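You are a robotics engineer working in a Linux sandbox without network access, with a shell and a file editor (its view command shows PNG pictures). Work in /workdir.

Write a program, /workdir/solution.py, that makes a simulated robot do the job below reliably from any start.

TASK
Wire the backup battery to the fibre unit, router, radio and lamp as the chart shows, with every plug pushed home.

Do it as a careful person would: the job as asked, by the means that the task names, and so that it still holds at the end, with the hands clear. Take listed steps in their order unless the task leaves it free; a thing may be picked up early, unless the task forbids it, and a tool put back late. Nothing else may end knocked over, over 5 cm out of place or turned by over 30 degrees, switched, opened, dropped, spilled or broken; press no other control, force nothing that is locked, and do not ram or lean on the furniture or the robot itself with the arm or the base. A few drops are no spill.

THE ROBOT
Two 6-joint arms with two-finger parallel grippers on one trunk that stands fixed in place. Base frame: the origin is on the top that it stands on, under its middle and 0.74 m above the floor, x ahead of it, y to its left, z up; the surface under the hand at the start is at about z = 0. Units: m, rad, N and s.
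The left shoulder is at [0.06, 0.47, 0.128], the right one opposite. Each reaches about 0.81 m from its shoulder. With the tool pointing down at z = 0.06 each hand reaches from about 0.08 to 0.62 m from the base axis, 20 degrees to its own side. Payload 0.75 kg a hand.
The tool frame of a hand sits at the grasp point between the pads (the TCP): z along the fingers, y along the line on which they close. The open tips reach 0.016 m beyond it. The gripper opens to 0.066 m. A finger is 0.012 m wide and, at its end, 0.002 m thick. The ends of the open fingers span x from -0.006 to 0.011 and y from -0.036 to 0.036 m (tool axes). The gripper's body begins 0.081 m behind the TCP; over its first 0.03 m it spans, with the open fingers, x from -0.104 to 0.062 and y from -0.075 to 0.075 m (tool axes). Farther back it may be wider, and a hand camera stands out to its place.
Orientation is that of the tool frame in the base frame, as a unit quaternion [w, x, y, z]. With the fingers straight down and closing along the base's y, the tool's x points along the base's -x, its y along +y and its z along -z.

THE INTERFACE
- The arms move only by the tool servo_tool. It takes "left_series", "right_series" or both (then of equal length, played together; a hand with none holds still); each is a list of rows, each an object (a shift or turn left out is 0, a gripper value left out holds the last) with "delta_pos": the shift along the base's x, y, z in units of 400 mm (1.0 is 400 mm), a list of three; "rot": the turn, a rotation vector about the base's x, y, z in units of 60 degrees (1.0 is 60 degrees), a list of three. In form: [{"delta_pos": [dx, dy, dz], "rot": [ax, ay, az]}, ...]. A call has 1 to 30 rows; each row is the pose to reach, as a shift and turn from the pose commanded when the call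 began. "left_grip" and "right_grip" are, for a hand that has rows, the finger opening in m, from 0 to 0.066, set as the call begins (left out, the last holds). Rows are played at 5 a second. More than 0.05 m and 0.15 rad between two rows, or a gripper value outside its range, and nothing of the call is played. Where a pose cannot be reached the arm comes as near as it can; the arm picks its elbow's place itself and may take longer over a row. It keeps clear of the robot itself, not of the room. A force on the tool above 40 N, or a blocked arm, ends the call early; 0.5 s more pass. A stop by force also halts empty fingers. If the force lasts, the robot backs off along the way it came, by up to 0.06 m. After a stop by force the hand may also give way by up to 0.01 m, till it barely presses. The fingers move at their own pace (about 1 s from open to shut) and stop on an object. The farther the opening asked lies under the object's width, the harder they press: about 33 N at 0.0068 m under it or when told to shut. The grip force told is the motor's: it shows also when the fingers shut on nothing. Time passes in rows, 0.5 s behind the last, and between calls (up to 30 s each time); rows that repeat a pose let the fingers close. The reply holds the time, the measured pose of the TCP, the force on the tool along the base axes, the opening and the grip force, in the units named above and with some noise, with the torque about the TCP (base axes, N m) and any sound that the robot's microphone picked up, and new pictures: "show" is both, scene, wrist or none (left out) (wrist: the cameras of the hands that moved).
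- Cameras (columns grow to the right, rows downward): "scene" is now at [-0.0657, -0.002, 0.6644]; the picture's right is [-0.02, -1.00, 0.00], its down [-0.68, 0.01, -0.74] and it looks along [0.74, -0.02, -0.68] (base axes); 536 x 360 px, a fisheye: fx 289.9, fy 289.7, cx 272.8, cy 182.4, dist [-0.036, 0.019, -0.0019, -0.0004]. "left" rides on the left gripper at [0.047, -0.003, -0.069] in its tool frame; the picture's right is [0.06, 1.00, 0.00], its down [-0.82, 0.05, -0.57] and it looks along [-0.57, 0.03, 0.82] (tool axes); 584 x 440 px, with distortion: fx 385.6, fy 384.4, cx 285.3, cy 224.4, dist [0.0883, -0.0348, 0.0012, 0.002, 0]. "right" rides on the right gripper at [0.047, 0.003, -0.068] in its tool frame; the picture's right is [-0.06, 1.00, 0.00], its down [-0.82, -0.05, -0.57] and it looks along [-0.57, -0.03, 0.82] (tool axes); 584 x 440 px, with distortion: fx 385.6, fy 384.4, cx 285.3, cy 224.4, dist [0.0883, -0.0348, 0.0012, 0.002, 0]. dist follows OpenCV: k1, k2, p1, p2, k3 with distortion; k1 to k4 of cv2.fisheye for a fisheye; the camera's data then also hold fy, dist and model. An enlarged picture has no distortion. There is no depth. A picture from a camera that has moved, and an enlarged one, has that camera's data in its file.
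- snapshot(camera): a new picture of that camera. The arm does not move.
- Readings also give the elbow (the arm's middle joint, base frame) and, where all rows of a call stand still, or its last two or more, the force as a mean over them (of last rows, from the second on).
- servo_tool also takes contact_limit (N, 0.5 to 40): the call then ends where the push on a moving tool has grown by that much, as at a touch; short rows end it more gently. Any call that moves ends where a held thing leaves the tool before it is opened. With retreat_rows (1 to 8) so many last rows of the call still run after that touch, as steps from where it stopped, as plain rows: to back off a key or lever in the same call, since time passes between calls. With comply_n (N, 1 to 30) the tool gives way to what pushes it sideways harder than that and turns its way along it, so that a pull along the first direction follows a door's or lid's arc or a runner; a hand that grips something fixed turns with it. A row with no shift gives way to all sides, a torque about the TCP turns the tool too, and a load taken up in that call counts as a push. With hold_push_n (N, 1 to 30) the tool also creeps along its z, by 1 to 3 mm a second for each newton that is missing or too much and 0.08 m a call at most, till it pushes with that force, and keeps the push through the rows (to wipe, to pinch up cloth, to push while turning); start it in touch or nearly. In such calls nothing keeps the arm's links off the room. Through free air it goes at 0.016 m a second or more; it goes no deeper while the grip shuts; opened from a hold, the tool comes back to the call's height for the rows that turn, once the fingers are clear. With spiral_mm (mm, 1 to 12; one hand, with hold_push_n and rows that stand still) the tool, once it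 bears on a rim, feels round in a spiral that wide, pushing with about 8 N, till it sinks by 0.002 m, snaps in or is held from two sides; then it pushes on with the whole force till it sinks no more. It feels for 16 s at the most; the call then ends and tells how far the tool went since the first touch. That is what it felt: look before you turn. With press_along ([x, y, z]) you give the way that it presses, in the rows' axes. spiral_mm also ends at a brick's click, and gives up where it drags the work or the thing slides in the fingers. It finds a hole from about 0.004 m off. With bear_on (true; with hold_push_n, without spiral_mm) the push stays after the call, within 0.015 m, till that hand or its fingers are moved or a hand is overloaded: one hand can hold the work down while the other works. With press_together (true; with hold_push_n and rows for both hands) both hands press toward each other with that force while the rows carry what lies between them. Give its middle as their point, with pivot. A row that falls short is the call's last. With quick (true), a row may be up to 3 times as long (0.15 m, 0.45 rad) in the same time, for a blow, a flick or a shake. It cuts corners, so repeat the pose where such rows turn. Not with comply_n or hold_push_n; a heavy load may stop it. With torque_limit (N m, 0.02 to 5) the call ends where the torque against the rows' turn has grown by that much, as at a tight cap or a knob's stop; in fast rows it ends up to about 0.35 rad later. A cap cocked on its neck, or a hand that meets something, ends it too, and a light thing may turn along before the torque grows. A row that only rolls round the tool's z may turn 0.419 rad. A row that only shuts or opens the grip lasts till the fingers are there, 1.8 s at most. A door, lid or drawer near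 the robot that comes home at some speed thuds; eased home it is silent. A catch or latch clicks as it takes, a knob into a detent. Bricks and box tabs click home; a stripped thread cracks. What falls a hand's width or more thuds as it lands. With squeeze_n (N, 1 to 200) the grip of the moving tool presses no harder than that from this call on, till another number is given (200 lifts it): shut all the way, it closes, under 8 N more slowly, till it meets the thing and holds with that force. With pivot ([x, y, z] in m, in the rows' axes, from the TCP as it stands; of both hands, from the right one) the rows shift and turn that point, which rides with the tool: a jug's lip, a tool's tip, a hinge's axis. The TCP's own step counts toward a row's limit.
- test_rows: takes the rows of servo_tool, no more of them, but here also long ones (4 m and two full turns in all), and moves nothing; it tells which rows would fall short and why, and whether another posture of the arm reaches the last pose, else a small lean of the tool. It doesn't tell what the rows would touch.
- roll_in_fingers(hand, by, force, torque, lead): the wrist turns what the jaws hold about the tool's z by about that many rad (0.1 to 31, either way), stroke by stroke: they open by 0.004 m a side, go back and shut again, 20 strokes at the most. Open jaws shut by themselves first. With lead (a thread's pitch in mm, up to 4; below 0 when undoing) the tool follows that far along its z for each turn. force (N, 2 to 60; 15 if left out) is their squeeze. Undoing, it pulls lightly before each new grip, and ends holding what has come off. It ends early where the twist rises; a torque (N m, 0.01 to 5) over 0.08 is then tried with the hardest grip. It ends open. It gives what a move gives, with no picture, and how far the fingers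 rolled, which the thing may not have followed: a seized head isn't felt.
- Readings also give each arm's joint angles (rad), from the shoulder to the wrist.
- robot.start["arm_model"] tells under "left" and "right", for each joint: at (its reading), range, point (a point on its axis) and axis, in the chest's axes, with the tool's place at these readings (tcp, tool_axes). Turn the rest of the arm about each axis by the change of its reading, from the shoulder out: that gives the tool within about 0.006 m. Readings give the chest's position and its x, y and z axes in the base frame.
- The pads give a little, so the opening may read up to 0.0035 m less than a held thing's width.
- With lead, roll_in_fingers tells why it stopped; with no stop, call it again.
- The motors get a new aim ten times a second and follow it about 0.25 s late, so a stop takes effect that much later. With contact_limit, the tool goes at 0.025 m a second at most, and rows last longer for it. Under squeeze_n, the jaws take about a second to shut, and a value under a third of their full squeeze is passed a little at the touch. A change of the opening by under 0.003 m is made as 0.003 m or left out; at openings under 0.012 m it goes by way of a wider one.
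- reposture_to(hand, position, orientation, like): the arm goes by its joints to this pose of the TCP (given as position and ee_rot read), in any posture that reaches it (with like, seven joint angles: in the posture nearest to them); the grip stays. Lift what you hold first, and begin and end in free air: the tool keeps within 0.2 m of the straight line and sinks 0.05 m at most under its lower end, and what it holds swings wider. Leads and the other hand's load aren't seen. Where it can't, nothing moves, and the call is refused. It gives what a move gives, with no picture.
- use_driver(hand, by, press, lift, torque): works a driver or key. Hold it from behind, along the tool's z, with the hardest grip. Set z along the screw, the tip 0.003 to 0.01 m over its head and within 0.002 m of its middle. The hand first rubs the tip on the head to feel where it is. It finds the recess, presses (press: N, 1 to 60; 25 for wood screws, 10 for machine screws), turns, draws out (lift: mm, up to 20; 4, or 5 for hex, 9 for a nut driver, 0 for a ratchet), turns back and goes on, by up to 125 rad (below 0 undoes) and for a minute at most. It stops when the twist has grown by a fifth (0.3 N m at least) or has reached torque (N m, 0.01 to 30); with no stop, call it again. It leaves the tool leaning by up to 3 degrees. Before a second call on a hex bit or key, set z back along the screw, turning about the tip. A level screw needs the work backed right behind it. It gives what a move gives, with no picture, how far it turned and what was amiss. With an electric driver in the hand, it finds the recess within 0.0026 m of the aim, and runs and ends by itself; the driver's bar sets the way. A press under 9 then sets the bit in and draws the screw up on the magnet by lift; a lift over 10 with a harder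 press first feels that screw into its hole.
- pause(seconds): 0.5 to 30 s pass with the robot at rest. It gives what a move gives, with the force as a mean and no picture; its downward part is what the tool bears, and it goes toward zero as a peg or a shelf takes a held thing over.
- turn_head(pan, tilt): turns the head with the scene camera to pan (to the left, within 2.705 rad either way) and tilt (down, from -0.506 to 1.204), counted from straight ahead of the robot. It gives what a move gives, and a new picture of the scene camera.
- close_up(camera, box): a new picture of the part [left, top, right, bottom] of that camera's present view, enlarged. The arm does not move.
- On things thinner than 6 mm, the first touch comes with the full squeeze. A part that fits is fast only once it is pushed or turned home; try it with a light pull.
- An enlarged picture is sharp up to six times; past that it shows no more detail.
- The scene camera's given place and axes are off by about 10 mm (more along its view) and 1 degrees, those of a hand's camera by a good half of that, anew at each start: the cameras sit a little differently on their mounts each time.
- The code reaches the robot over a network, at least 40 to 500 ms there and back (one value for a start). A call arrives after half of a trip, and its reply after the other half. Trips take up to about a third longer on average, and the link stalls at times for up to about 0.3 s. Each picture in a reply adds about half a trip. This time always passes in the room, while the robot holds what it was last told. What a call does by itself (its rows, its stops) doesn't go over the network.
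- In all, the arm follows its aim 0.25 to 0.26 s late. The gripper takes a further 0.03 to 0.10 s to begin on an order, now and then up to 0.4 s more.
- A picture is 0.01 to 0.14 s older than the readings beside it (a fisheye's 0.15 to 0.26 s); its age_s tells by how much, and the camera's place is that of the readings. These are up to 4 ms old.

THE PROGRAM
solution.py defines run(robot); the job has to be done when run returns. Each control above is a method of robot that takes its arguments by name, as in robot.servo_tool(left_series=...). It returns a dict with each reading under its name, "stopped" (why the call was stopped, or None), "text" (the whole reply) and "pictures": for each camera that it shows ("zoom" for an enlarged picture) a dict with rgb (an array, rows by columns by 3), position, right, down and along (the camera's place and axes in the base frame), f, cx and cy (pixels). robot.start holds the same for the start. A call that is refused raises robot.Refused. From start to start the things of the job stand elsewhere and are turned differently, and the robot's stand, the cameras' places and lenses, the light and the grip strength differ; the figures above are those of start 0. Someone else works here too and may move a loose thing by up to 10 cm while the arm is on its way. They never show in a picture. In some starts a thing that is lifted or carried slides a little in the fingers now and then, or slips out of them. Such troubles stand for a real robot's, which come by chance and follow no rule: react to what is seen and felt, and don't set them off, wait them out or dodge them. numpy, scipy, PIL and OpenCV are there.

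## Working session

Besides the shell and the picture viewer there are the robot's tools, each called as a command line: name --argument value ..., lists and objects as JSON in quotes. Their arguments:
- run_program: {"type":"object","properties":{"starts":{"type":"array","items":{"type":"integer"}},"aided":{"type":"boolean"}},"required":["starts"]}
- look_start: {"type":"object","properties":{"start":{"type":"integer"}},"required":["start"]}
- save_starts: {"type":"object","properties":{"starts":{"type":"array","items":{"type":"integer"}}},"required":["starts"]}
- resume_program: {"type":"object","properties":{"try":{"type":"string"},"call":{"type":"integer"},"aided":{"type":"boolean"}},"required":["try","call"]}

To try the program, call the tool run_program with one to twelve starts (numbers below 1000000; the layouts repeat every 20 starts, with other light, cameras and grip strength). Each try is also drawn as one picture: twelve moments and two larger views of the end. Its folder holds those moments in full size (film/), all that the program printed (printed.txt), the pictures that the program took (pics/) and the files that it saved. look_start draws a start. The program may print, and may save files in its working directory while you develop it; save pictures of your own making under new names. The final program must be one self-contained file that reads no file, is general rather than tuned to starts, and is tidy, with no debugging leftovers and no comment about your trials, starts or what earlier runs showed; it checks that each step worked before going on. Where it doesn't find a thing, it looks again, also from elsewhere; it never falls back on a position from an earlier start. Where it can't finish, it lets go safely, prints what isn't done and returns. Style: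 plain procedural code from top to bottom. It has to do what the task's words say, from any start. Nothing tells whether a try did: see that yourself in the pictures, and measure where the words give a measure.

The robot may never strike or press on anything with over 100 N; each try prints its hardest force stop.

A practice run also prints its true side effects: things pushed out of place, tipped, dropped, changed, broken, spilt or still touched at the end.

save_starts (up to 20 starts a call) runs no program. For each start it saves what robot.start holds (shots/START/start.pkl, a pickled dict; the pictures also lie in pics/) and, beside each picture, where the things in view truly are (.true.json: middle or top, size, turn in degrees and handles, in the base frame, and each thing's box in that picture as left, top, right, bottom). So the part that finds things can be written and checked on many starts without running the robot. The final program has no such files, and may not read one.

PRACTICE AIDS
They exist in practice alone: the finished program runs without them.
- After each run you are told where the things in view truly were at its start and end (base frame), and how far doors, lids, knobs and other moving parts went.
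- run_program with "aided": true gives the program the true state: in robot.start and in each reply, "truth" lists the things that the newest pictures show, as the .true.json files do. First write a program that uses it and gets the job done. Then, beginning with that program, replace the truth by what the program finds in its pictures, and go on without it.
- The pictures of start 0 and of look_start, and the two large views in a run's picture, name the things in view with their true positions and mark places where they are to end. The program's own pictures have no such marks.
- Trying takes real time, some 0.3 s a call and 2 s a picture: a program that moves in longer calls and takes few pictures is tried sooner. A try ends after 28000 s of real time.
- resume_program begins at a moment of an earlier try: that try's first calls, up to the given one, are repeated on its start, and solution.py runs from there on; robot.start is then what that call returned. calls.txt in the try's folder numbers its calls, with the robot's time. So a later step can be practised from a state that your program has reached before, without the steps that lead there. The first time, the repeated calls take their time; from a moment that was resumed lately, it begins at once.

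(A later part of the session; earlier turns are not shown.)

View /workdir/view/m.png

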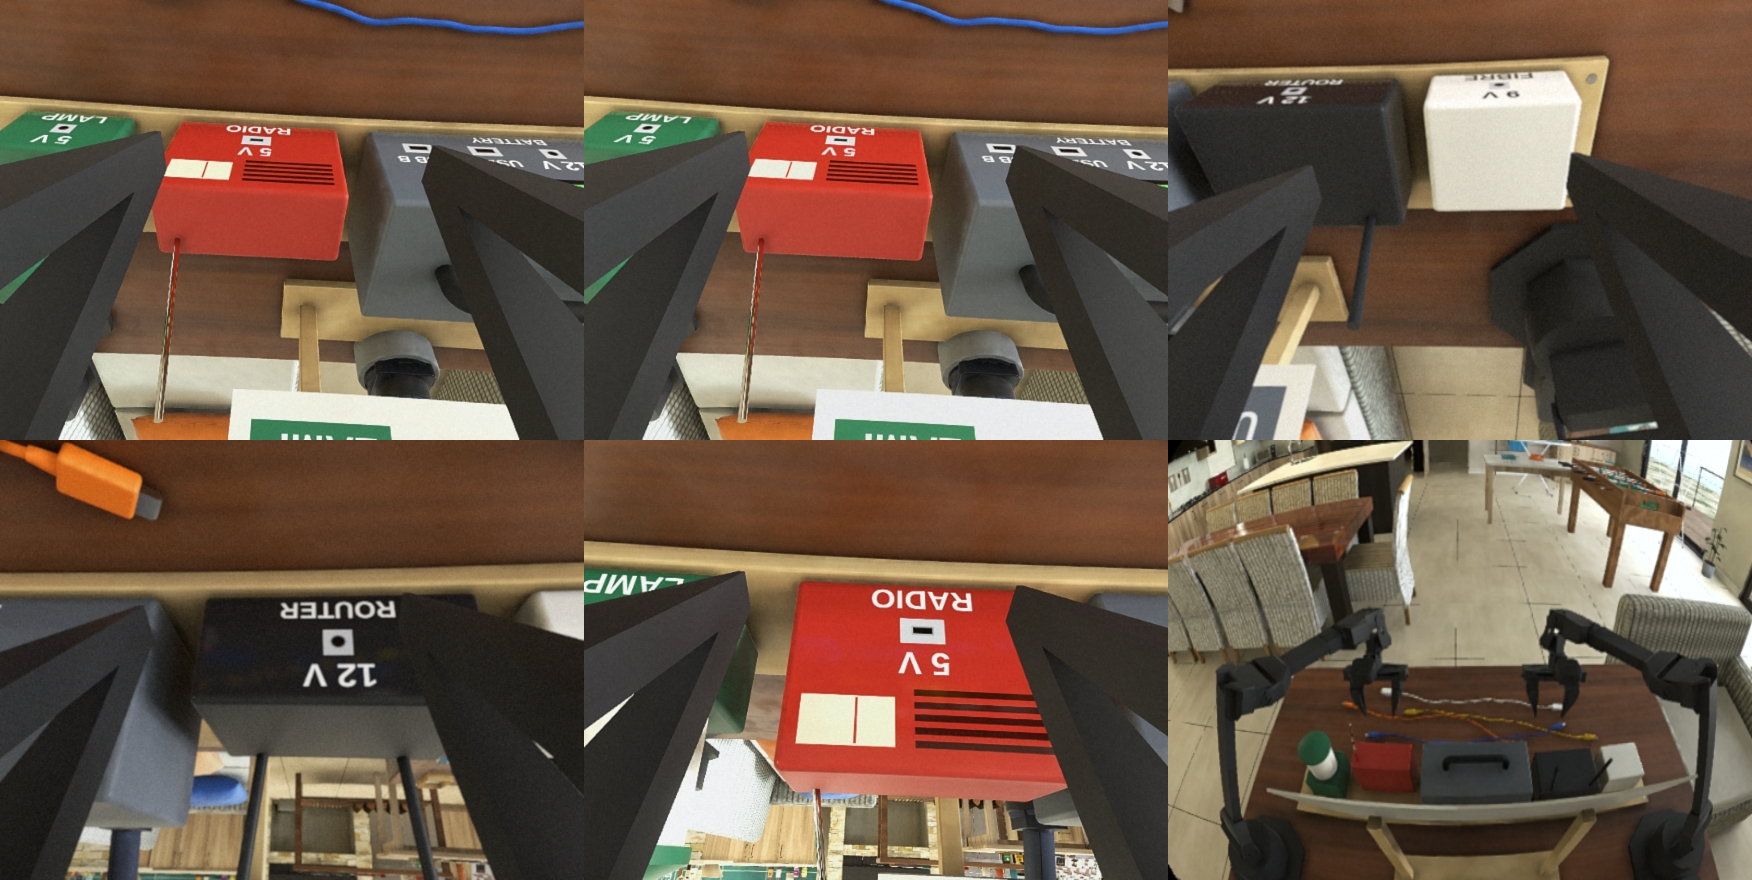

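View /workdir/runs/003_start0/film.png

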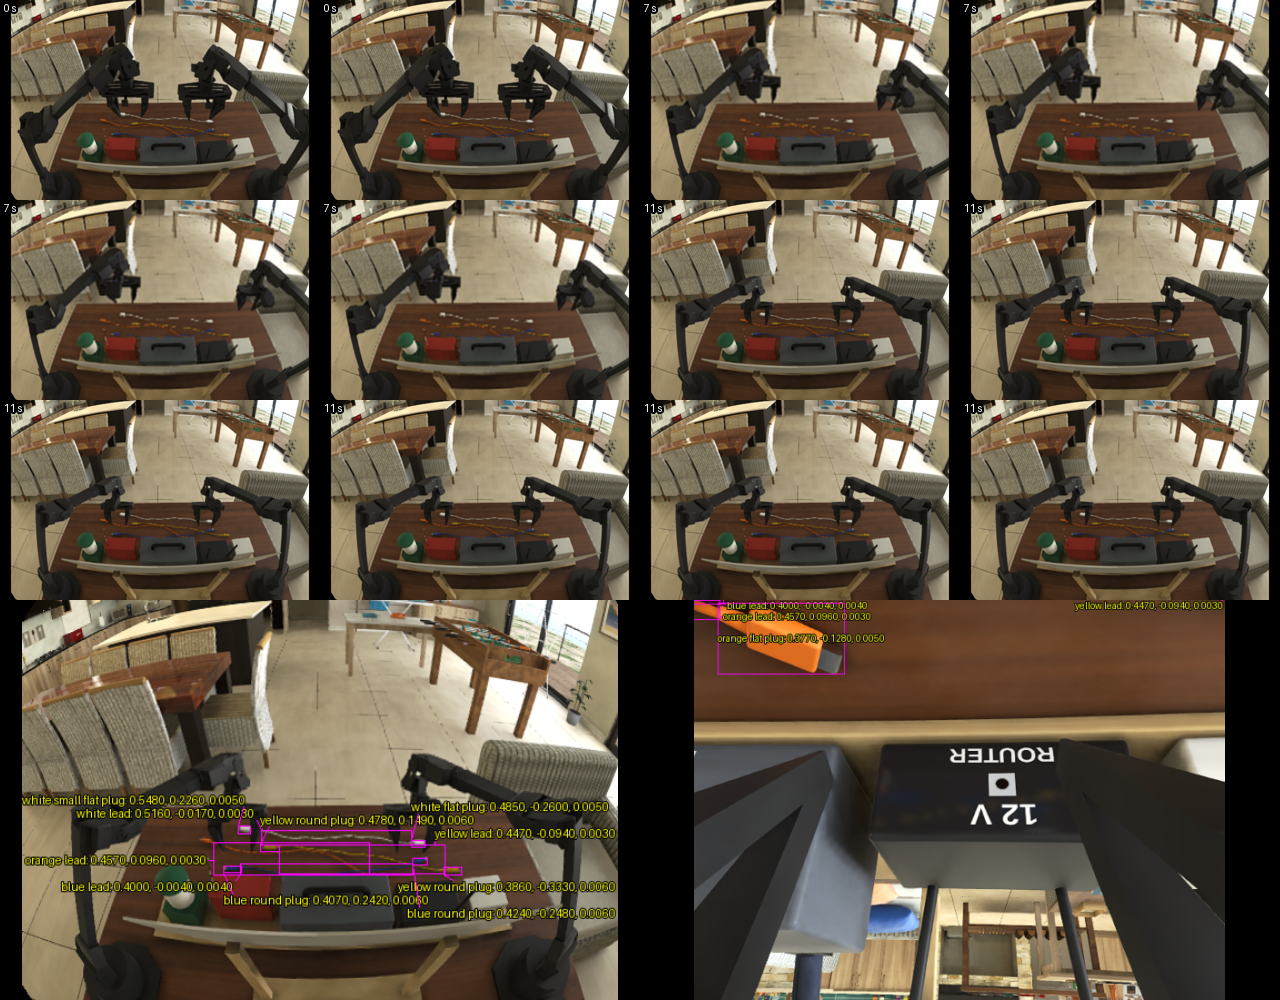

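```bash
cd /workdir; mkdir -p dev; cat > dev/kin.py <<'EOF'
import numpy as np, pickle
from scipy.spatial.transform import Rotation as Ro
S=pickle.load(open('/workdir/shots/0/start.pkl','rb'))
M=S['arm_model']; CH=np.array([0,0,0.128])
def rv(v): return Ro.from_rotvec(v).as_matrix()
def fk(hand,q,full=False):
    m=M[hand]; R=np.eye(3); t=np.zeros(3); ax=[];pt=[]
    for i in range(7):
        a=np.array(m['axis'][i]); p=np.array(m['point'][i])
        ax.append(R@a); pt.append(R@p+t+CH)
        Ri=rv(a*(q[i]-m['at'][i]))
        t=t+R@(p-Ri@p); R=R@Ri
    p=R@np.array(m['tcp'])+t+CH; Rt=R@np.array(m['tool_axes']).T
    if full: return p,Rt,np.array(ax),np.array(pt)
    return p,Rt
def jac(hand,q):
    p,R,ax,pt=fk(hand,q,True)
    return np.vstack([np.cross(ax,p-pt).T,ax.T])
def ik(hand,p,R,q0,n=100):
    q=np.array(q0,float); rg=np.array(M[hand]['range'])
    for k in range(n):
        pc,Rc=fk(hand,q)
        e=np.r_[p-pc,0.2*Ro.from_matrix(R@Rc.T).as_rotvec()]
        if np.linalg.norm(e)<1e-5: break
        J=jac(hand,q); J[3:]*=0.2
        dq=J.T@np.linalg.solve(J@J.T+1e-4*np.eye(6),e)
        dq*=min(1,0.3/np.abs(dq).max())
        q=np.clip(q+dq,rg[:,0],rg[:,1])
    return q,np.linalg.norm(e)
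def ori(yaw,pitch,roll=0):
    return Ro.from_euler('z',yaw,degrees=True).as_matrix()@Ro.from_euler('y',pitch,degrees=True).as_matrix()@Ro.from_euler('x',roll,degrees=True).as_matrix()@np.diag([1.,-1,-1])
if __name__=='__main__':
    np.set_printoptions(precision=3,suppress=True)
    print(fk('left',[0.565,0.571,0,1.234,0.222,1.712,-2.587]))
    print(fk('left',[0,0,0,np.pi/2,0,0,0],True))
    print(fk('right',[0,0,0,np.pi/2,0,0,0],True))
    q0=[0.565,0.571,0,1.234,0.222,1.712,-2.587]
    for p in [(0.4,0.2,0.22),(0.4,0.2,0.3),(0.4,0.1,0.3),(0.36,0.05,0.3),(0.42,0.2,0.2)]:
      for y,pi,r in [(0,20,0),(0,35,0),(0,30,-30),(0,30,30),(20,30,-30),(20,30,30),(20,30,0)]:
        R=ori(y,pi,r)
        q,e=ik('left',np.array(p),R,q0)
        print(p,y,pi,r,q,round(e,4),R@np.array([-.57,0,.82]))
EOF
python3 dev/kin.py
```

```text
(array([0.401, 0.202, 0.098]), array([[ 0.906, -0.001, -0.422],
       [ 0.003, -1.   ,  0.009],
       [-0.422, -0.009, -0.906]]))
(array([0.619, 0.47 , 0.428]), array([[ 0.001, -0.   ,  1.   ],
       [-0.001,  1.   , -0.   ],
       [-1.   , -0.001,  0.001]]), array([[ 0.,  0., -1.],
       [ 0.,  1.,  0.],
       [ 0.,  0.,  0.],
       [ 0.,  1., -0.],
       [-1.,  0., -0.],
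       [ 0.,  1., -0.],
       [-1.,  0., -0.]]), array([[0.06 , 0.47 , 0.08 ],
       [0.06 , 0.47 , 0.128],
       [0.06 , 0.47 , 0.128],
       [0.12 , 0.47 , 0.428],
       [0.319, 0.47 , 0.428],
       [0.42 , 0.47 , 0.428],
       [0.524, 0.47 , 0.428]]))
(array([ 0.619, -0.47 ,  0.428]), array([[ 0.001,  0.   ,  1.   ],
       [ 0.001,  1.   , -0.   ],
       [-1.   ,  0.001,  0.001]]), array([[ 0.,  0.,  1.],
       [ 0.,  1.,  0.],
       [ 0.,  0.,  0.],
       [ 0.,  1., -0.],
       [ 1., -0.,  0.],
       [ 0.,  1., -0.],
       [ 1., -0.,  0.]]), array([[ 0.06 , -0.47 ,  0.08 ],
       [ 0.06 , -0.47 ,  0.128],
       [ 0.06 , -0.47 ,  0.128],
       [ 0.119, -0.47 ,  0.428],
       [ 0.32 , -0.47 ,  0.428],
       [ 0.42 , -0.47 ,  0.428],
       [ 0.524, -0.47 ,  0.428]]))
(0.4, 0.2, 0.22) 0 20 0 [ 0.584  0.485  0.     0.946  0.208  1.997 -2.499] 0.0 [-0.816  0.    -0.576]
(0.4, 0.2, 0.22) 0 35 0 [ 0.535  0.68   0.     0.689  0.394  2.199 -2.427] 0.0213 [-0.937  0.    -0.345]
(0.4, 0.2, 0.22) 0 30 -30 [ 0.379  0.354  0.     1.281  0.686  1.74  -2.581] 0.0 [-0.849 -0.41  -0.33 ]
(0.4, 0.2, 0.22) 0 30 30 [ 0.722  0.797  0.     0.474 -0.189  2.199 -2.686] 0.1349 [-0.849  0.41  -0.33 ]
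(0.4, 0.2, 0.22) 20 30 -30 [ 0.362  0.196  0.     1.512  0.727  1.47  -2.378] 0.0 [-0.657 -0.676 -0.33 ]
(0.4, 0.2, 0.22) 20 30 30 [ 0.625  0.91   0.     0.236  0.182  2.199 -2.176] 0.1318 [-0.938  0.095 -0.33 ]
(0.4, 0.2, 0.22) 20 30 0 [ 0.498  0.496  0.     0.976  0.424  1.998 -2.182] 0.0 [-0.849 -0.309 -0.425]
(0.4, 0.2, 0.3) 0 20 0 [ 0.58   0.731  0.     0.194  0.308  2.199 -2.344] 0.073 [-0.816  0.    -0.576]
(0.4, 0.2, 0.3) 0 35 0 [ 0.523  0.829  0.     0.12   0.581  2.199 -2.171] 0.0792 [-0.937  0.    -0.345]
(0.4, 0.2, 0.3) 0 30 -30 [ 0.379  0.379  0.     0.973  0.739  1.954 -2.39 ] 0.0 [-0.849 -0.41  -0.33 ]
(0.4, 0.2, 0.3) 0 30 30 [ 0.728  0.848  0.     0.105 -0.226  2.199 -2.749] 0.1426 [-0.849  0.41  -0.33 ]
(0.4, 0.2, 0.3) 20 30 -30 [ 0.362  0.195  0.     1.246  0.726  1.67  -2.201] 0.0 [-0.657 -0.676 -0.33 ]
(0.4, 0.2, 0.3) 20 30 30 [ 0.621  0.845  0.     0.111  0.195  2.199 -2.151] 0.143 [-0.938  0.095 -0.33 ]
(0.4, 0.2, 0.3) 20 30 0 [ 0.495  0.686  0.     0.348  0.576  2.199 -1.929] 0.0527 [-0.849 -0.309 -0.425]
(0.4, 0.1, 0.3) 0 20 0 [ 0.731  0.861  0.     0.035  0.327  2.199 -2.185] 0.0546 [-0.816  0.    -0.576]
(0.4, 0.1, 0.3) 0 35 0 [ 0.668  0.913  0.     0.035  0.599  2.199 -2.042] 0.0784 [-0.937  0.    -0.345]
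(0.4, 0.1, 0.3) 0 30 -30 [ 0.564  0.654  0.     0.505  0.789  1.971 -2.108] 0.0 [-0.849 -0.41  -0.33 ]
(0.4, 0.1, 0.3) 0 30 30 [ 0.835  0.923  0.     0.035 -0.03   2.199 -2.474] 0.1476 [-0.849  0.41  -0.33 ]
(0.4, 0.1, 0.3) 20 30 -30 [ 0.567  0.378  0.     0.975  0.705  1.603 -1.991] 0.0 [-0.657 -0.676 -0.33 ]
(0.4, 0.1, 0.3) 20 30 30 [ 0.744  0.928  0.     0.035  0.32   2.199 -1.94 ] 0.137 [-0.938  0.095 -0.33 ]
(0.4, 0.1, 0.3) 20 30 0 [ 0.652  0.884  0.     0.035  0.618  2.199 -1.725] 0.041 [-0.849 -0.309 -0.425]
(0.36, 0.05, 0.3) 0 20 0 [ 0.845  0.869  0.     0.035  0.349  2.199 -2.063] 0.0529 [-0.816  0.    -0.576]
(0.36, 0.05, 0.3) 0 35 0 [ 0.778  0.92   0.     0.035  0.633  2.199 -1.924] 0.0707 [-0.937  0.    -0.345]
(0.36, 0.05, 0.3) 0 30 -30 [ 0.692  0.627  0.     0.555  0.764  1.873 -2.036] 0.0 [-0.849 -0.41  -0.33 ]
(0.36, 0.05, 0.3) 0 30 30 [ 0.926  0.932  0.     0.035  0.089  2.199 -2.289] 0.148 [-0.849  0.41  -0.33 ]
(0.36, 0.05, 0.3) 20 30 -30 [ 0.707  0.367  0.     0.992  0.673  1.511 -1.889] 0.0 [-0.657 -0.676 -0.33 ]
(0.36, 0.05, 0.3) 20 30 30 [ 0.841  0.94   0.     0.035  0.418  2.199 -1.775] 0.1299 [-0.938  0.095 -0.33 ]
(0.36, 0.05, 0.3) 20 30 0 [ 0.77   0.876  0.     0.061  0.614  2.199 -1.632] 0.0385 [-0.849 -0.309 -0.425]
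(0.42, 0.2, 0.2) 0 20 0 [ 0.562  0.554  0.     0.897  0.2    1.981 -2.527] 0.0 [-0.816  0.    -0.576]
(0.42, 0.2, 0.2) 0 35 0 [ 0.517  0.78   0.     0.572  0.388  2.199 -2.442] 0.0276 [-0.937  0.    -0.345]
(0.42, 0.2, 0.2) 0 30 -30 [ 0.364  0.429  0.     1.23   0.68   1.731 -2.609] 0.0 [-0.849 -0.41  -0.33 ]
(0.42, 0.2, 0.2) 0 30 30 [ 0.698  1.05   0.     0.062 -0.23   2.199 -2.761] 0.0966 [-0.849  0.41  -0.33 ]
(0.42, 0.2, 0.2) 20 30 -30 [ 0.345  0.269  0.     1.475  0.728  1.454 -2.414] 0.0 [-0.657 -0.676 -0.33 ]
(0.42, 0.2, 0.2) 20 30 30 [ 0.609  1.045  0.     0.068  0.144  2.199 -2.22 ] 0.1004 [-0.938  0.095 -0.33 ]
(0.42, 0.2, 0.2) 20 30 0 [ 0.479  0.572  0.     0.916  0.415  1.992 -2.208] 0.0 [-0.849 -0.309 -0.425]
```

```bash
cd /workdir; cat > dev/look.py <<'EOF'
from kin import *
np.set_printoptions(precision=3,suppress=True)
CP={'left':np.array([.047,-.003,-.069]),'right':np.array([.047,.003,-.068])}
CR={'left':np.array([[.06,1,0],[-.82,.05,-.57],[-.57,.03,.82]]).T,'right':np.array([[-.06,1,0],[-.82,-.05,-.57],[-.57,-.03,.82]]).T}
def pose(hand,c,t,roll):
    z=np.array(t,float)-c; z/=np.linalg.norm(z)
    x=np.cross(z,[0,0,1]); x/=np.linalg.norm(x); y=np.cross(z,x)
    Rc=np.c_[x,y,z]@rv(np.array([0,0,np.radians(roll)]))
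    u,_,vt=np.linalg.svd(CR[hand]); R=Rc@(u@vt).T
    return c-R@CP[hand],R
if __name__=='__main__':
  for c in [(0.5,0.1,0.3),(0.55,0.15,0.3),(0.55,0.2,0.25),(0.55,0.25,0.3),(0.6,0.3,0.3),(0.5,0.05,0.25),(0.5,0.1,0.2)]:
    for roll in range(0,360,30):
        p,R=pose('left',np.array(c),(0.18,0,0.27),roll)
        best=None
        for q0 in ([0.565,0.571,0,1.234,0.222,1.712,-2.587],[0.5,0.3,0,1.2,1.0,1.2,-1.5],[0.5,0.3,0,1.2,1.5,1.2,0],[0.5,0.3,0,1.2,1.5,1.2,2]):
            q,e=ik('left',p,R,q0)
            if best is None or e<best[1]-1e-4: best=(q,e)
        if best[1]<1e-3: print(c,roll,p,R[:,2],best[0])
EOF
cd dev; python3 look.py
```

```text
(0.5, 0.1, 0.3) 240 [0.421 0.074 0.293] [-0.609 -0.709 -0.356] [ 0.484  0.77   0.     0.595  1.247  1.851 -2.69 ]
(0.5, 0.1, 0.3) 270 [0.421 0.075 0.293] [-0.611 -0.789 -0.071] [0.458 0.698 0.    0.915 1.49  1.767 2.974]
(0.5, 0.1, 0.3) 300 [0.421 0.075 0.293] [-0.658 -0.722  0.213] [0.472 0.795 0.    0.927 1.751 1.861 2.496]
(0.5, 0.1, 0.3) 330 [0.421 0.075 0.293] [-0.738 -0.528  0.42 ] [0.518 1.012 0.    0.651 2.007 2.    2.193]
(0.55, 0.15, 0.3) 270 [0.473 0.118 0.294] [-0.545 -0.837 -0.06 ] [0.34  0.782 0.    0.766 1.515 1.808 3.048]
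(0.55, 0.15, 0.3) 300 [0.473 0.118 0.294] [-0.593 -0.773  0.225] [0.355 0.872 0.    0.785 1.782 1.881 2.58 ]
(0.55, 0.15, 0.3) 330 [0.473 0.119 0.295] [-0.687 -0.584  0.432] [0.403 1.149 0.    0.383 2.078 1.966 2.345]
(0.55, 0.2, 0.25) 210 [0.477 0.16  0.254] [-0.606 -0.654 -0.454] [ 0.322  1.011  0.     0.196  1.224  2.098 -2.061]
(0.55, 0.2, 0.25) 240 [0.477 0.16  0.254] [-0.498 -0.832 -0.244] [ 0.272  0.689  0.     0.945  1.299  1.813 -2.864]
(0.55, 0.2, 0.25) 270 [0.477 0.16  0.254] [-0.45  -0.892  0.041] [0.255 0.677 0.    1.16  1.555 1.786 2.846]
(0.55, 0.2, 0.25) 300 [0.477 0.16  0.255] [-0.475 -0.817  0.326] [0.279 0.78  0.    1.167 1.805 1.912 2.371]
(0.55, 0.2, 0.25) 330 [0.477 0.16  0.255] [-0.566 -0.628  0.534] [0.335 0.957 0.    0.969 2.032 2.086 2.027]
(0.55, 0.25, 0.3) 210 [0.481 0.203 0.294] [-0.491 -0.678 -0.547] [ 0.248  0.793  0.     0.412  1.094  2.076 -2.145]
(0.55, 0.25, 0.3) 240 [0.481 0.203 0.294] [-0.386 -0.858 -0.338] [ 0.19   0.551  0.     0.989  1.223  1.799 -2.846]
(0.55, 0.25, 0.3) 270 [0.481 0.203 0.295] [-0.359 -0.932 -0.053] [0.163 0.534 0.    1.206 1.483 1.763 2.86 ]
(0.55, 0.25, 0.3) 300 [0.481 0.203 0.295] [-0.419 -0.878  0.231] [0.179 0.633 0.    1.228 1.728 1.886 2.369]
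(0.55, 0.25, 0.3) 330 [0.481 0.203 0.295] [-0.548 -0.712  0.439] [0.23  0.804 0.    1.058 1.938 2.072 2.003]
(0.6, 0.3, 0.3) 240 [0.533 0.251 0.295] [-0.366 -0.87  -0.331] [ 0.083  0.785  0.     0.574  1.286  1.934 -2.686]
(0.6, 0.3, 0.3) 270 [0.533 0.251 0.296] [-0.335 -0.941 -0.046] [0.057 0.71  0.    0.902 1.511 1.853 2.993]
(0.6, 0.3, 0.3) 300 [0.532 0.251 0.296] [-0.394 -0.888  0.239] [0.075 0.798 0.    0.931 1.771 1.938 2.53 ]
(0.6, 0.3, 0.3) 330 [0.532 0.251 0.296] [-0.526 -0.724  0.447] [0.127 0.994 0.    0.695 2.036 2.07  2.225]
(0.5, 0.05, 0.25) 300 [0.418 0.037 0.256] [-0.716 -0.611  0.337] [0.556 1.066 0.    0.614 1.898 1.897 2.672]
(0.5, 0.1, 0.2) 240 [0.422 0.075 0.217] [-0.675 -0.73  -0.11 ] [ 0.465  0.821  0.     0.917  1.41   1.827 -2.856]
(0.5, 0.1, 0.2) 270 [0.422 0.075 0.217] [-0.597 -0.784  0.17 ] [0.46  0.806 0.    1.137 1.664 1.808 2.855]
(0.5, 0.1, 0.2) 300 [0.422 0.075 0.218] [-0.564 -0.693  0.449] [0.495 0.908 0.    1.14  1.923 1.933 2.39 ]
(0.5, 0.1, 0.2) 330 [0.422 0.076 0.218] [-0.586 -0.48   0.653] [0.557 1.085 0.    0.926 2.167 2.092 2.057]
```

```bash
cd /workdir; cat > solution.py <<'EOF'
import numpy as np, pickle
from scipy.spatial.transform import Rotation as Ro
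def rv(v): return Ro.from_rotvec(v).as_matrix()
def quat(R):
    q = Ro.from_matrix(R).as_quat()
    return [float(q[3]), float(q[0]), float(q[1]), float(q[2])]
CP={'left':np.array([.047,-.003,-.069]),'right':np.array([.047,.003,-.068])}
CR={'left':np.array([[.06,1,0],[-.82,.05,-.57],[-.57,.03,.82]]).T,'right':np.array([[-.06,1,0],[-.82,-.05,-.57],[-.57,-.03,.82]]).T}
def pose(hand,c,t,roll):
    c=np.array(c)
    z=np.array(t,float)-c; z/=np.linalg.norm(z)
    x=np.cross(z,[0,0,1]); x/=np.linalg.norm(x); y=np.cross(z,x)
    Rc=np.c_[x,y,z]@rv(np.array([0,0,np.radians(roll)]))
    u,_,vt=np.linalg.svd(CR[hand]); R=Rc@(u@vt).T
    return c-R@CP[hand],R

def ori(yaw, pitch):
    R0 = np.diag([1.0, -1.0, -1.0])
    return Ro.from_euler('z', yaw, degrees=True).as_matrix() @ Ro.from_euler('y', pitch, degrees=True).as_matrix() @ R0

def run(robot):
    def go(hand, p, R):
        try:
            r = robot.reposture_to(hand=hand, position=list(p), orientation=quat(R))
            print(r[hand+'_position'], r[hand+'_joint angles'], r['stopped'])
        except robot.Refused as e:
            print('refused', e)
    go('right', (0.42, -0.3, 0.25), ori(0, 0))
    go('left', (0.42, 0.3, 0.25), ori(0, 0))
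    go('left', *pose('left',(0.55,0.2,0.25),(0.18,0.08,0.27),240))
    r = robot.snapshot(camera='left')
    go('right', *pose('right',(0.55,-0.2,0.25),(0.18,-0.08,0.27),120))
    r = robot.snapshot(camera='right')
    go('left', (0.42, 0.3, 0.25), ori(0, 0))
    go('right', *pose('right',(0.5,-0.1,0.12),(0.3,-0.0,0.05),150))
    r = robot.snapshot(camera='right')
EOF
```

```text
(no output)
```

run_program --starts '[0,1,2]'

```text
start 0: the program ran to its end; ended at 16 s after 9 calls; force stops 0; side effects: none; picture: runs/004_start0/film.png
truly, at the start (base frame, m): yellow lead middle [0.447, -0.094, 0.003]; yellow round plug middle [0.478, 0.149, 0.006], turned 7.0 degrees; yellow round plug middle [0.386, -0.333, 0.006], turned 170.0 degrees; blue lead middle [0.4, -0.004, 0.004]; blue round plug middle [0.407, 0.242, 0.006], turned 3.0 degrees; blue round plug middle [0.424, -0.248, 0.006], turned -162.0 degrees; white lead middle [0.516, -0.017, 0.003]; white flat plug middle [0.485, -0.26, 0.005], turned 173.0 degrees; white small flat plug middle [0.548, 0.226, 0.005], turned -7.0 degrees; orange lead middle [0.457, 0.096, 0.003]; orange flat plug middle [0.377, -0.128, 0.005], turned 148.0 degrees
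truly, at the end (base frame, m): yellow lead middle [0.447, -0.094, 0.003]; yellow round plug middle [0.478, 0.149, 0.006], turned 7.0 degrees; yellow round plug middle [0.386, -0.333, 0.006], turned 170.0 degrees; blue lead middle [0.4, -0.004, 0.004]; blue round plug middle [0.407, 0.242, 0.006], turned 3.0 degrees; blue round plug middle [0.424, -0.248, 0.006], turned -162.0 degrees; white lead middle [0.516, -0.017, 0.003]; white flat plug middle [0.485, -0.26, 0.005], turned 173.0 degrees; white small flat plug middle [0.548, 0.226, 0.005], turned -7.0 degrees; orange lead middle [0.457, 0.096, 0.003]; orange flat plug middle [0.377, -0.128, 0.005], turned 148.0 degrees
[0.4221, -0.2984, 0.2391] [0.443, 0.164, 0.0, 1.326, -0.002, 1.682, -2.693] None
[0.422, 0.2986, 0.2387] [0.443, 0.161, 0.0, 1.33, -0.002, 1.679, -2.695] None
[0.4712, 0.1731, 0.246] [0.274, 0.822, 0.0, 0.726, 1.306, 2.012, -2.806] None
[0.4717, -0.1732, 0.2463] [0.274, 0.826, 0.0, 0.723, 1.312, 2.012, -2.801] None
[0.4231, 0.2995, 0.2395] [0.438, 0.164, 0.0, 1.323, 0.003, 1.682, -2.702] None
[0.4267, -0.0649, 0.0741] [0.578, 0.813, 0.0, 1.007, 0.771, 1.496, -2.611] None

start 1: the program ran to its end; ended at 16 s after 9 calls; force stops 0; side effects: none; picture: runs/004_start1/film.png
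truly, at the start (base frame, m): yellow lead middle [0.362, 0.115, 0.003]; yellow round plug middle [0.373, 0.361, 0.006], turned -2.0 degrees; yellow round plug middle [0.352, -0.13, 0.006], turned 178.0 degrees; blue lead middle [0.425, 0.135, 0.003]; blue round plug middle [0.458, 0.378, 0.006], turned -8.0 degrees; blue round plug middle [0.391, -0.109, 0.006], turned 172.0 degrees; white lead middle [0.482, 0.179, 0.003]; white flat plug middle [0.423, -0.055, 0.005], turned 164.0 degrees; white small flat plug middle [0.516, 0.419, 0.005], turned -9.0 degrees; orange lead middle [0.442, -0.065, 0.004]; orange flat plug middle [0.477, -0.303, 0.005], turned -179.0 degrees; orange round plug middle [0.367, 0.168, 0.006], turned 20.0 degrees
truly, at the end (base frame, m): yellow lead middle [0.362, 0.115, 0.003]; yellow round plug middle [0.352, -0.13, 0.006], turned 178.0 degrees; blue lead middle [0.425, 0.135, 0.003]; blue round plug middle [0.458, 0.378, 0.006], turned -8.0 degrees; blue round plug middle [0.391, -0.109, 0.006], turned 172.0 degrees; white lead middle [0.482, 0.179, 0.003]; white flat plug middle [0.423, -0.055, 0.005], turned 164.0 degrees; white small flat plug middle [0.516, 0.419, 0.005], turned -9.0 degrees; orange lead middle [0.442, -0.065, 0.004]; orange flat plug middle [0.477, -0.303, 0.005], turned -179.0 degrees; orange round plug middle [0.367, 0.168, 0.006], turned 20.0 degrees
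[0.4219, -0.2981, 0.2389] [0.443, 0.162, 0.0, 1.328, 0.0, 1.677, -2.693] None
[0.4219, 0.2983, 0.2395] [0.443, 0.162, 0.0, 1.326, 0.0, 1.681, -2.697] None
[0.4713, 0.1728, 0.246] [0.274, 0.822, 0.0, 0.73, 1.307, 2.009, -2.805] None
[0.4721, -0.1732, 0.2468] [0.274, 0.827, 0.0, 0.717, 1.311, 2.012, -2.801] None
[0.4218, 0.299, 0.2389] [0.438, 0.164, 0.0, 1.325, 0.005, 1.684, -2.704] None
[0.4262, -0.0646, 0.0746] [0.579, 0.815, 0.0, 1.005, 0.771, 1.499, -2.615] None

start 2: the program ran to its end; ended at 15 s after 9 calls; force stops 0; side effects: none; picture: runs/004_start2/film.png
truly, at the start (base frame, m): yellow lead middle [0.389, -0.006, 0.003]; yellow round plug middle [0.445, 0.232, 0.006], turned -14.0 degrees; yellow round plug middle [0.351, -0.249, 0.006], turned 171.0 degrees; blue lead middle [0.4, 0.02, 0.004]; blue round plug middle [0.385, -0.208, 0.006], turned 152.0 degrees; white lead middle [0.56, -0.055, 0.003]; white flat plug middle [0.547, -0.301, 0.005], turned 177.0 degrees; white small flat plug middle [0.573, 0.189, 0.005], turned -3.0 degrees; orange lead middle [0.471, -0.139, 0.003]; orange flat plug middle [0.496, -0.379, 0.005], turned 180.0 degrees
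truly, at the end (base frame, m): yellow lead middle [0.389, -0.006, 0.003]; blue lead middle [0.4, 0.02, 0.004]; blue round plug middle [0.356, 0.257, 0.006], turned 7.0 degrees; white lead middle [0.56, -0.055, 0.003]; white flat plug middle [0.547, -0.301, 0.005], turned 177.0 degrees; white small flat plug middle [0.573, 0.189, 0.005], turned -3.0 degrees; orange lead middle [0.471, -0.139, 0.003]; orange flat plug middle [0.496, -0.379, 0.005], turned 180.0 degrees
[0.4192, -0.2989, 0.2475] [0.447, 0.14, 0.0, 1.33, -0.003, 1.679, -2.691] None
[0.418, 0.3017, 0.2447] [0.44, 0.143, 0.0, 1.335, -0.002, 1.688, -2.695] None
[0.4711, 0.1726, 0.2471] [0.274, 0.82, 0.0, 0.728, 1.311, 2.009, -2.801] None
[0.4716, -0.1731, 0.2464] [0.274, 0.826, 0.0, 0.721, 1.307, 2.012, -2.798] None
[0.4223, 0.2991, 0.2385] [0.44, 0.166, 0.0, 1.325, 0.002, 1.684, -2.698] None
[0.4275, -0.0644, 0.0788] [0.578, 0.806, 0.0, 1.007, 0.771, 1.496, -2.615] None
```

```bash
cd /workdir; cat > dev/mont.py <<'EOF'
import cv2,numpy as np,sys
def mont(fs,out='/workdir/view/m.png',cols=3,size=(584,440),rot=None,label=True):
    ims=[]
    for f in fs:
        im=cv2.imread(f) if isinstance(f,str) else f
        if rot is not None: im=cv2.rotate(im,rot)
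        s=min(size[0]/im.shape[1],size[1]/im.shape[0])
        im=cv2.resize(im,(int(im.shape[1]*s),int(im.shape[0]*s)),interpolation=cv2.INTER_AREA if s<1 else cv2.INTER_CUBIC)
        c=np.zeros((size[1],size[0],3),np.uint8); c[:im.shape[0],:im.shape[1]]=im
        if label and isinstance(f,str):
            p=f.split('/'); t=(p[-3].split('_')[-1]+' ' if len(p)>2 else '')+p[-1][:-4]
            cv2.putText(c,t,(3,14),0,0.5,(0,0,0),3); cv2.putText(c,t,(3,14),0,0.5,(0,255,255),1)
        ims.append(c)
    while len(ims)%cols: ims.append(np.zeros_like(ims[0]))
    cv2.imwrite(out,np.vstack([np.hstack(ims[i:i+cols]) for i in range(0,len(ims),cols)]))
if __name__=='__main__':
    a=sys.argv[1:]; cols=3; size=(584,440); out='/workdir/view/m.png'
    while a[0].startswith('-'):
        if a[0]=='-c': cols=int(a[1])
        if a[0]=='-s': size=tuple(map(int,a[1].split('x')))
        if a[0]=='-o': out=a[1]
        a=a[2:]
    mont(a,out,cols,size)
EOF
python3 dev/mont.py $(ls runs/004_start*/pics/*.png | grep -v 000_)
```

```text
(no output)
```

View /workdir/view/m.png

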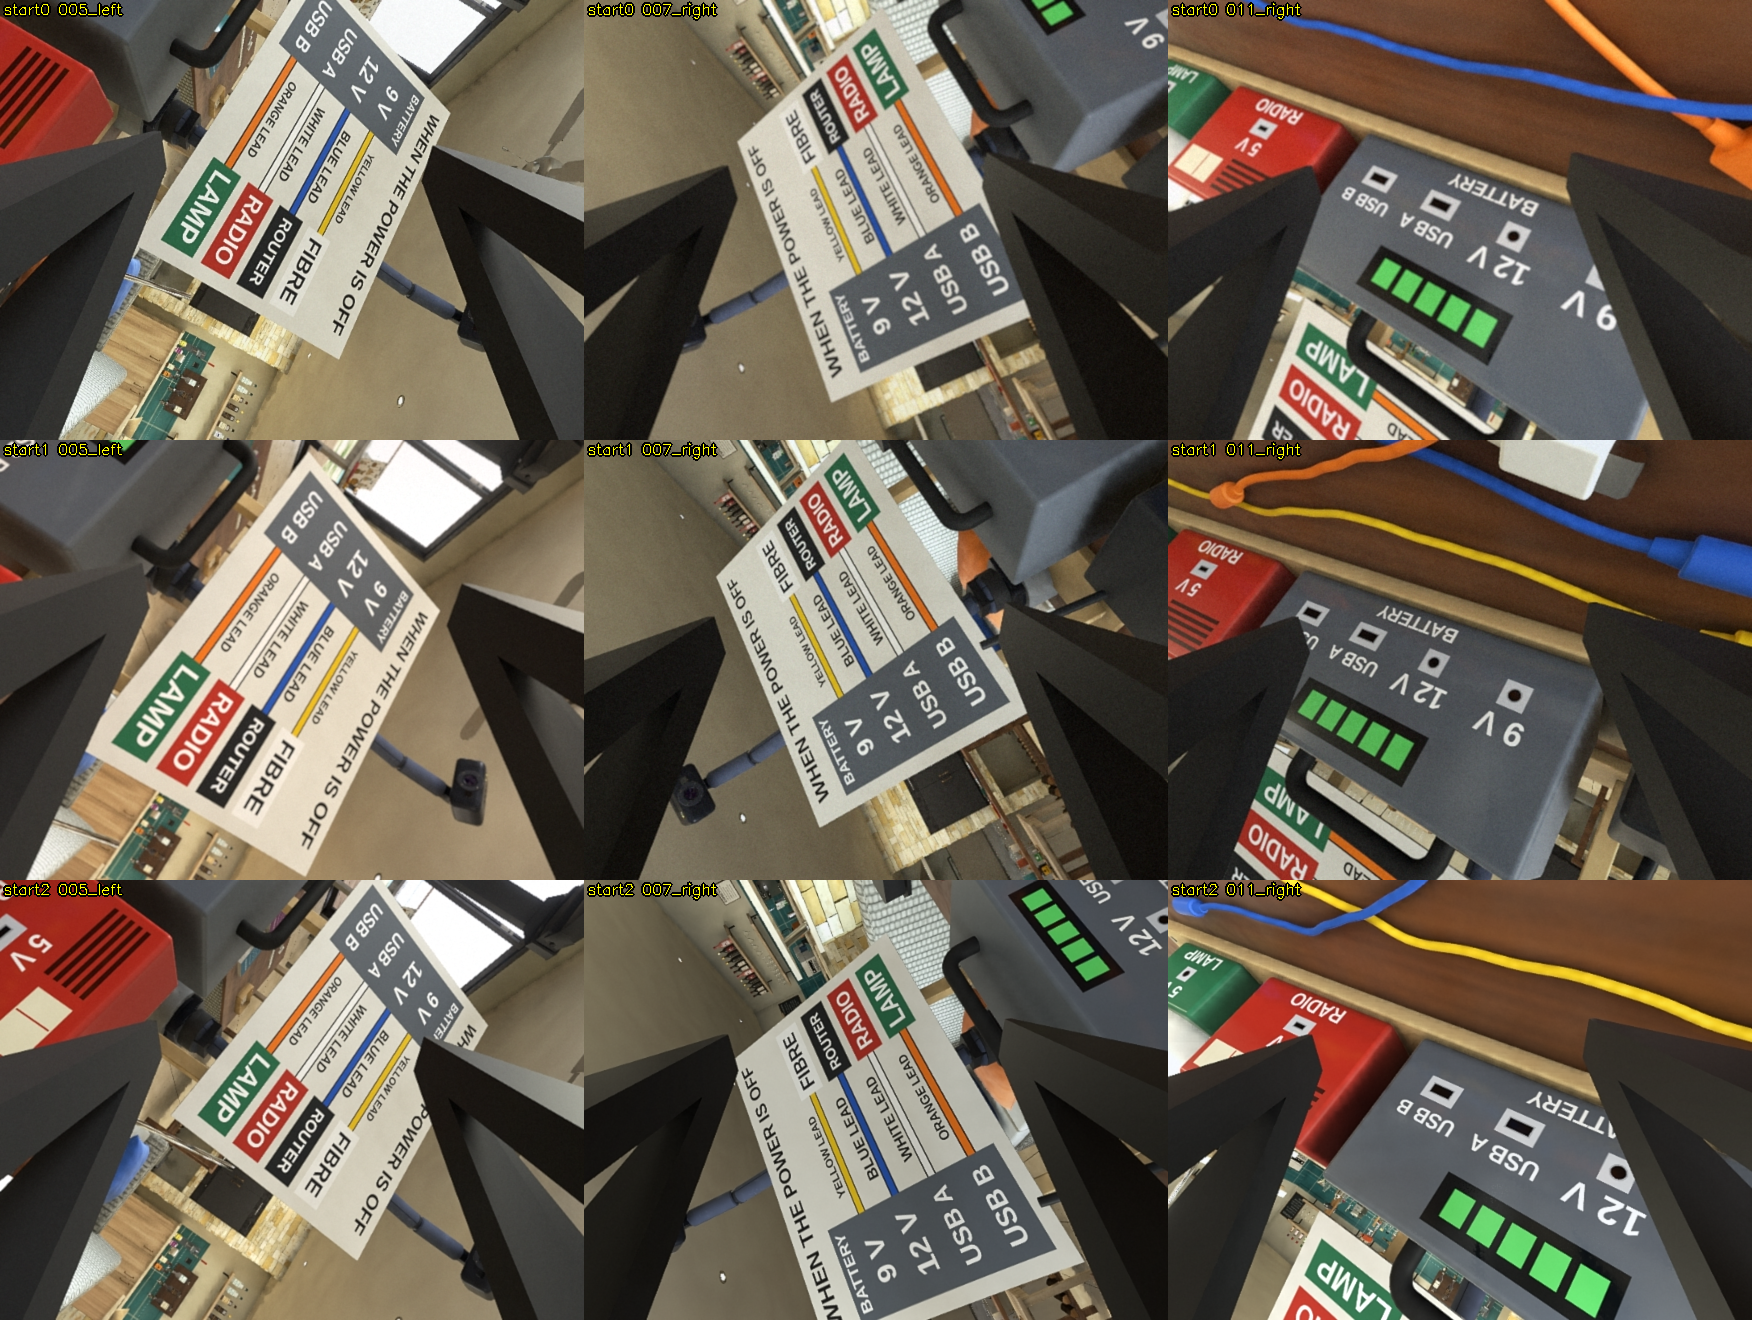

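```bash
cd /workdir; cat > solution.py <<'EOF'
import numpy as np, pickle, time
from scipy.spatial.transform import Rotation as Ro
def rv(v): return Ro.from_rotvec(v).as_matrix()
def quat(R):
    q = Ro.from_matrix(R).as_quat()
    return [float(q[3]), float(q[0]), float(q[1]), float(q[2])]
CP={'left':np.array([.047,-.003,-.069]),'right':np.array([.047,.003,-.068])}
CR={'left':np.array([[.06,1,0],[-.82,.05,-.57],[-.57,.03,.82]]).T,'right':np.array([[-.06,1,0],[-.82,-.05,-.57],[-.57,-.03,.82]]).T}
def pose(hand,c,t,roll):
    c=np.array(c)
    z=np.array(t,float)-c; z/=np.linalg.norm(z)
    x=np.cross(z,[0,0,1]); x/=np.linalg.norm(x); y=np.cross(z,x)
    Rc=np.c_[x,y,z]@rv(np.array([0,0,np.radians(roll)]))
    u,_,vt=np.linalg.svd(CR[hand]); R=Rc@(u@vt).T
    return c-R@CP[hand],R

def ori(yaw, pitch):
    R0 = np.diag([1.0, -1.0, -1.0])
    return Ro.from_euler('z', yaw, degrees=True).as_matrix() @ Ro.from_euler('y', pitch, degrees=True).as_matrix() @ R0

def run(robot):
    def go(hand, p, R):
        try:
            r = robot.reposture_to(hand=hand, position=list(p), orientation=quat(R))
            print(r[hand+'_position'], r[hand+'_joint angles'], r['stopped'])
        except robot.Refused as e:
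            print('refused', e)
    def zoom(cam,box):
        t=time.time()
        r=robot.close_up(camera=cam,box=box)
        print({k:(v.shape if k=='rgb' else v) for k,v in r['pictures']['zoom'].items()}, time.time()-t)
    go('right', (0.45, -0.2, 0.12), ori(0, 0))
    go('left', *pose('left',(0.5,0.2,0.2),(0.45,-0.2,0.2),90))
    r = robot.snapshot(camera='left')
    zoom('left',[160,100,420,340])
    zoom('scene',[300,120,440,260])
    go('right', (0.45, -0.2, 0.12), ori(-90, 0))
    r = robot.snapshot(camera='left')
    zoom('scene',[300,120,440,260])
    go('right', (0.485, -0.26, 0.06), ori(-170, 0))
    r = robot.snapshot(camera='right')
    zoom('right',[180,0,400,160])
    go('right', (0.485, -0.27, 0.04), ori(-90, 0))
    r = robot.snapshot(camera='right')
    go('left', (0.50, 0.226, 0.04), ori(180, 0))
    r = robot.snapshot(camera='left')
    go('left', (0.548, 0.25, 0.035), ori(90, 15))
    r = robot.snapshot(camera='left')
    zoom('left',[180,100,400,260])
EOF
```

```text
(no output)
```

run_program --starts '[0]'

```text
start 0: the program ran to its end; ended at 19 s after 18 calls; force stops 0; side effects: none; picture: runs/005_start0/film.png
truly, at the start (base frame, m): yellow lead middle [0.447, -0.094, 0.003]; yellow round plug middle [0.478, 0.149, 0.006], turned 7.0 degrees; yellow round plug middle [0.386, -0.333, 0.006], turned 170.0 degrees; blue lead middle [0.4, -0.004, 0.004]; blue round plug middle [0.407, 0.242, 0.006], turned 3.0 degrees; blue round plug middle [0.424, -0.248, 0.006], turned -162.0 degrees; white lead middle [0.516, -0.017, 0.003]; white flat plug middle [0.485, -0.26, 0.005], turned 173.0 degrees; white small flat plug middle [0.548, 0.226, 0.005], turned -7.0 degrees; orange lead middle [0.457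, 0.096, 0.003]; orange flat plug middle [0.377, -0.128, 0.005], turned 148.0 degrees
truly, at the end (base frame, m): yellow lead middle [0.447, -0.094, 0.003]; yellow round plug middle [0.478, 0.149, 0.006], turned 7.0 degrees; yellow round plug middle [0.386, -0.333, 0.006], turned 170.0 degrees; blue lead middle [0.4, -0.004, 0.004]; blue round plug middle [0.407, 0.242, 0.006], turned 3.0 degrees; blue round plug middle [0.424, -0.248, 0.006], turned -162.0 degrees; white lead middle [0.516, -0.017, 0.003]; white flat plug middle [0.485, -0.26, 0.005], turned 173.0 degrees; white small flat plug middle [0.548, 0.226, 0.005], turned -7.0 degrees; orange lead middle [0.457, 0.096, 0.003]; orange flat plug middle [0.377, -0.128, 0.005], turned 148.0 degrees
[0.4484, -0.1999, 0.1161] [0.607, 0.44, 0.0, 1.326, 0.0, 1.389, -2.531] None
[0.4891, 0.1178, 0.1891] [0.347, 1.159, 0.0, 0.422, 1.562, 1.958, -0.04] None
{'position': array([0.5003, 0.1998, 0.1917]), 'right': array([-0.0182,  0.0223, -0.9996]), 'down': array([ 0.9925, -0.1203, -0.0208]), 'along': array([-0.1206, -0.9925, -0.0199]), 'f': 715.0, 'cx': 284.0, 'cy': 229.5, 'age_s': 0.035, 'rgb': (443, 584, 3)} 1.0387303829193115
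{'position': array([-0.0657, -0.002 ,  0.6644]), 'right': array([-0.0209, -0.9998,  0.    ]), 'down': array([-0.6762,  0.0141, -0.7365]), 'along': array([ 0.7364, -0.0154, -0.6764]), 'f': 914.6, 'cx': -86.1, 'cy': 238.2, 'age_s': 0.238, 'rgb': (536, 536, 3)} 0.8993411064147949
[0.4488, -0.2007, 0.1141] [0.606, 0.442, 0.0, 1.332, -0.002, 1.382, -0.972] None
{'position': array([-0.0657, -0.002 ,  0.6644]), 'right': array([-0.0209, -0.9998,  0.    ]), 'down': array([-0.6762,  0.0141, -0.7365]), 'along': array([ 0.7364, -0.0154, -0.6764]), 'f': 914.6, 'cx': -86.1, 'cy': 238.2, 'age_s': 0.237, 'rgb': (536, 536, 3)} 0.7270081043243408
[0.4838, -0.2605, 0.0576] [0.459, 0.492, 0.0, 1.443, 0.0, 1.215, 0.276] None
{'position': array([ 0.4375, -0.2655,  0.1266]), 'right': array([-0.122 ,  0.9925, -0.0016]), 'down': array([0.8175, 0.1013, 0.5669]), 'along': array([ 0.5629,  0.0679, -0.8238]), 'f': 1032.6, 'cx': 280.0, 'cy': 593.8, 'age_s': 0.024, 'rgb': (443, 584, 3)} 0.6033511161804199
[0.4833, -0.2698, 0.0373] [0.443, 0.506, 0.0, 1.494, -0.003, 1.152, -1.124] None
[0.4963, 0.2285, 0.0214] [0.504, 0.646, 0.0, 1.302, 0.002, 1.236, 0.504] None
[0.5427, 0.2514, 0.0269] [0.333, 0.679, 0.0, 1.246, 0.265, 1.169, -1.333] None
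{'position': array([0.5415, 0.3137, 0.0809]), 'right': array([ 0.9975,  0.0574, -0.0413]), 'down': array([ 0.0687, -0.6498,  0.757 ]), 'along': array([ 0.0166, -0.758 , -0.6522]), 'f': 1031.9, 'cx': 280.1, 'cy': 339.2, 'age_s': 0.038, 'rgb': (443, 584, 3)} 0.5146346092224121
```

```bash
cd /workdir; python3 dev/mont.py $(ls runs/005_start0/pics/*.png | grep -v 000_)
```

```text
(no output)
```

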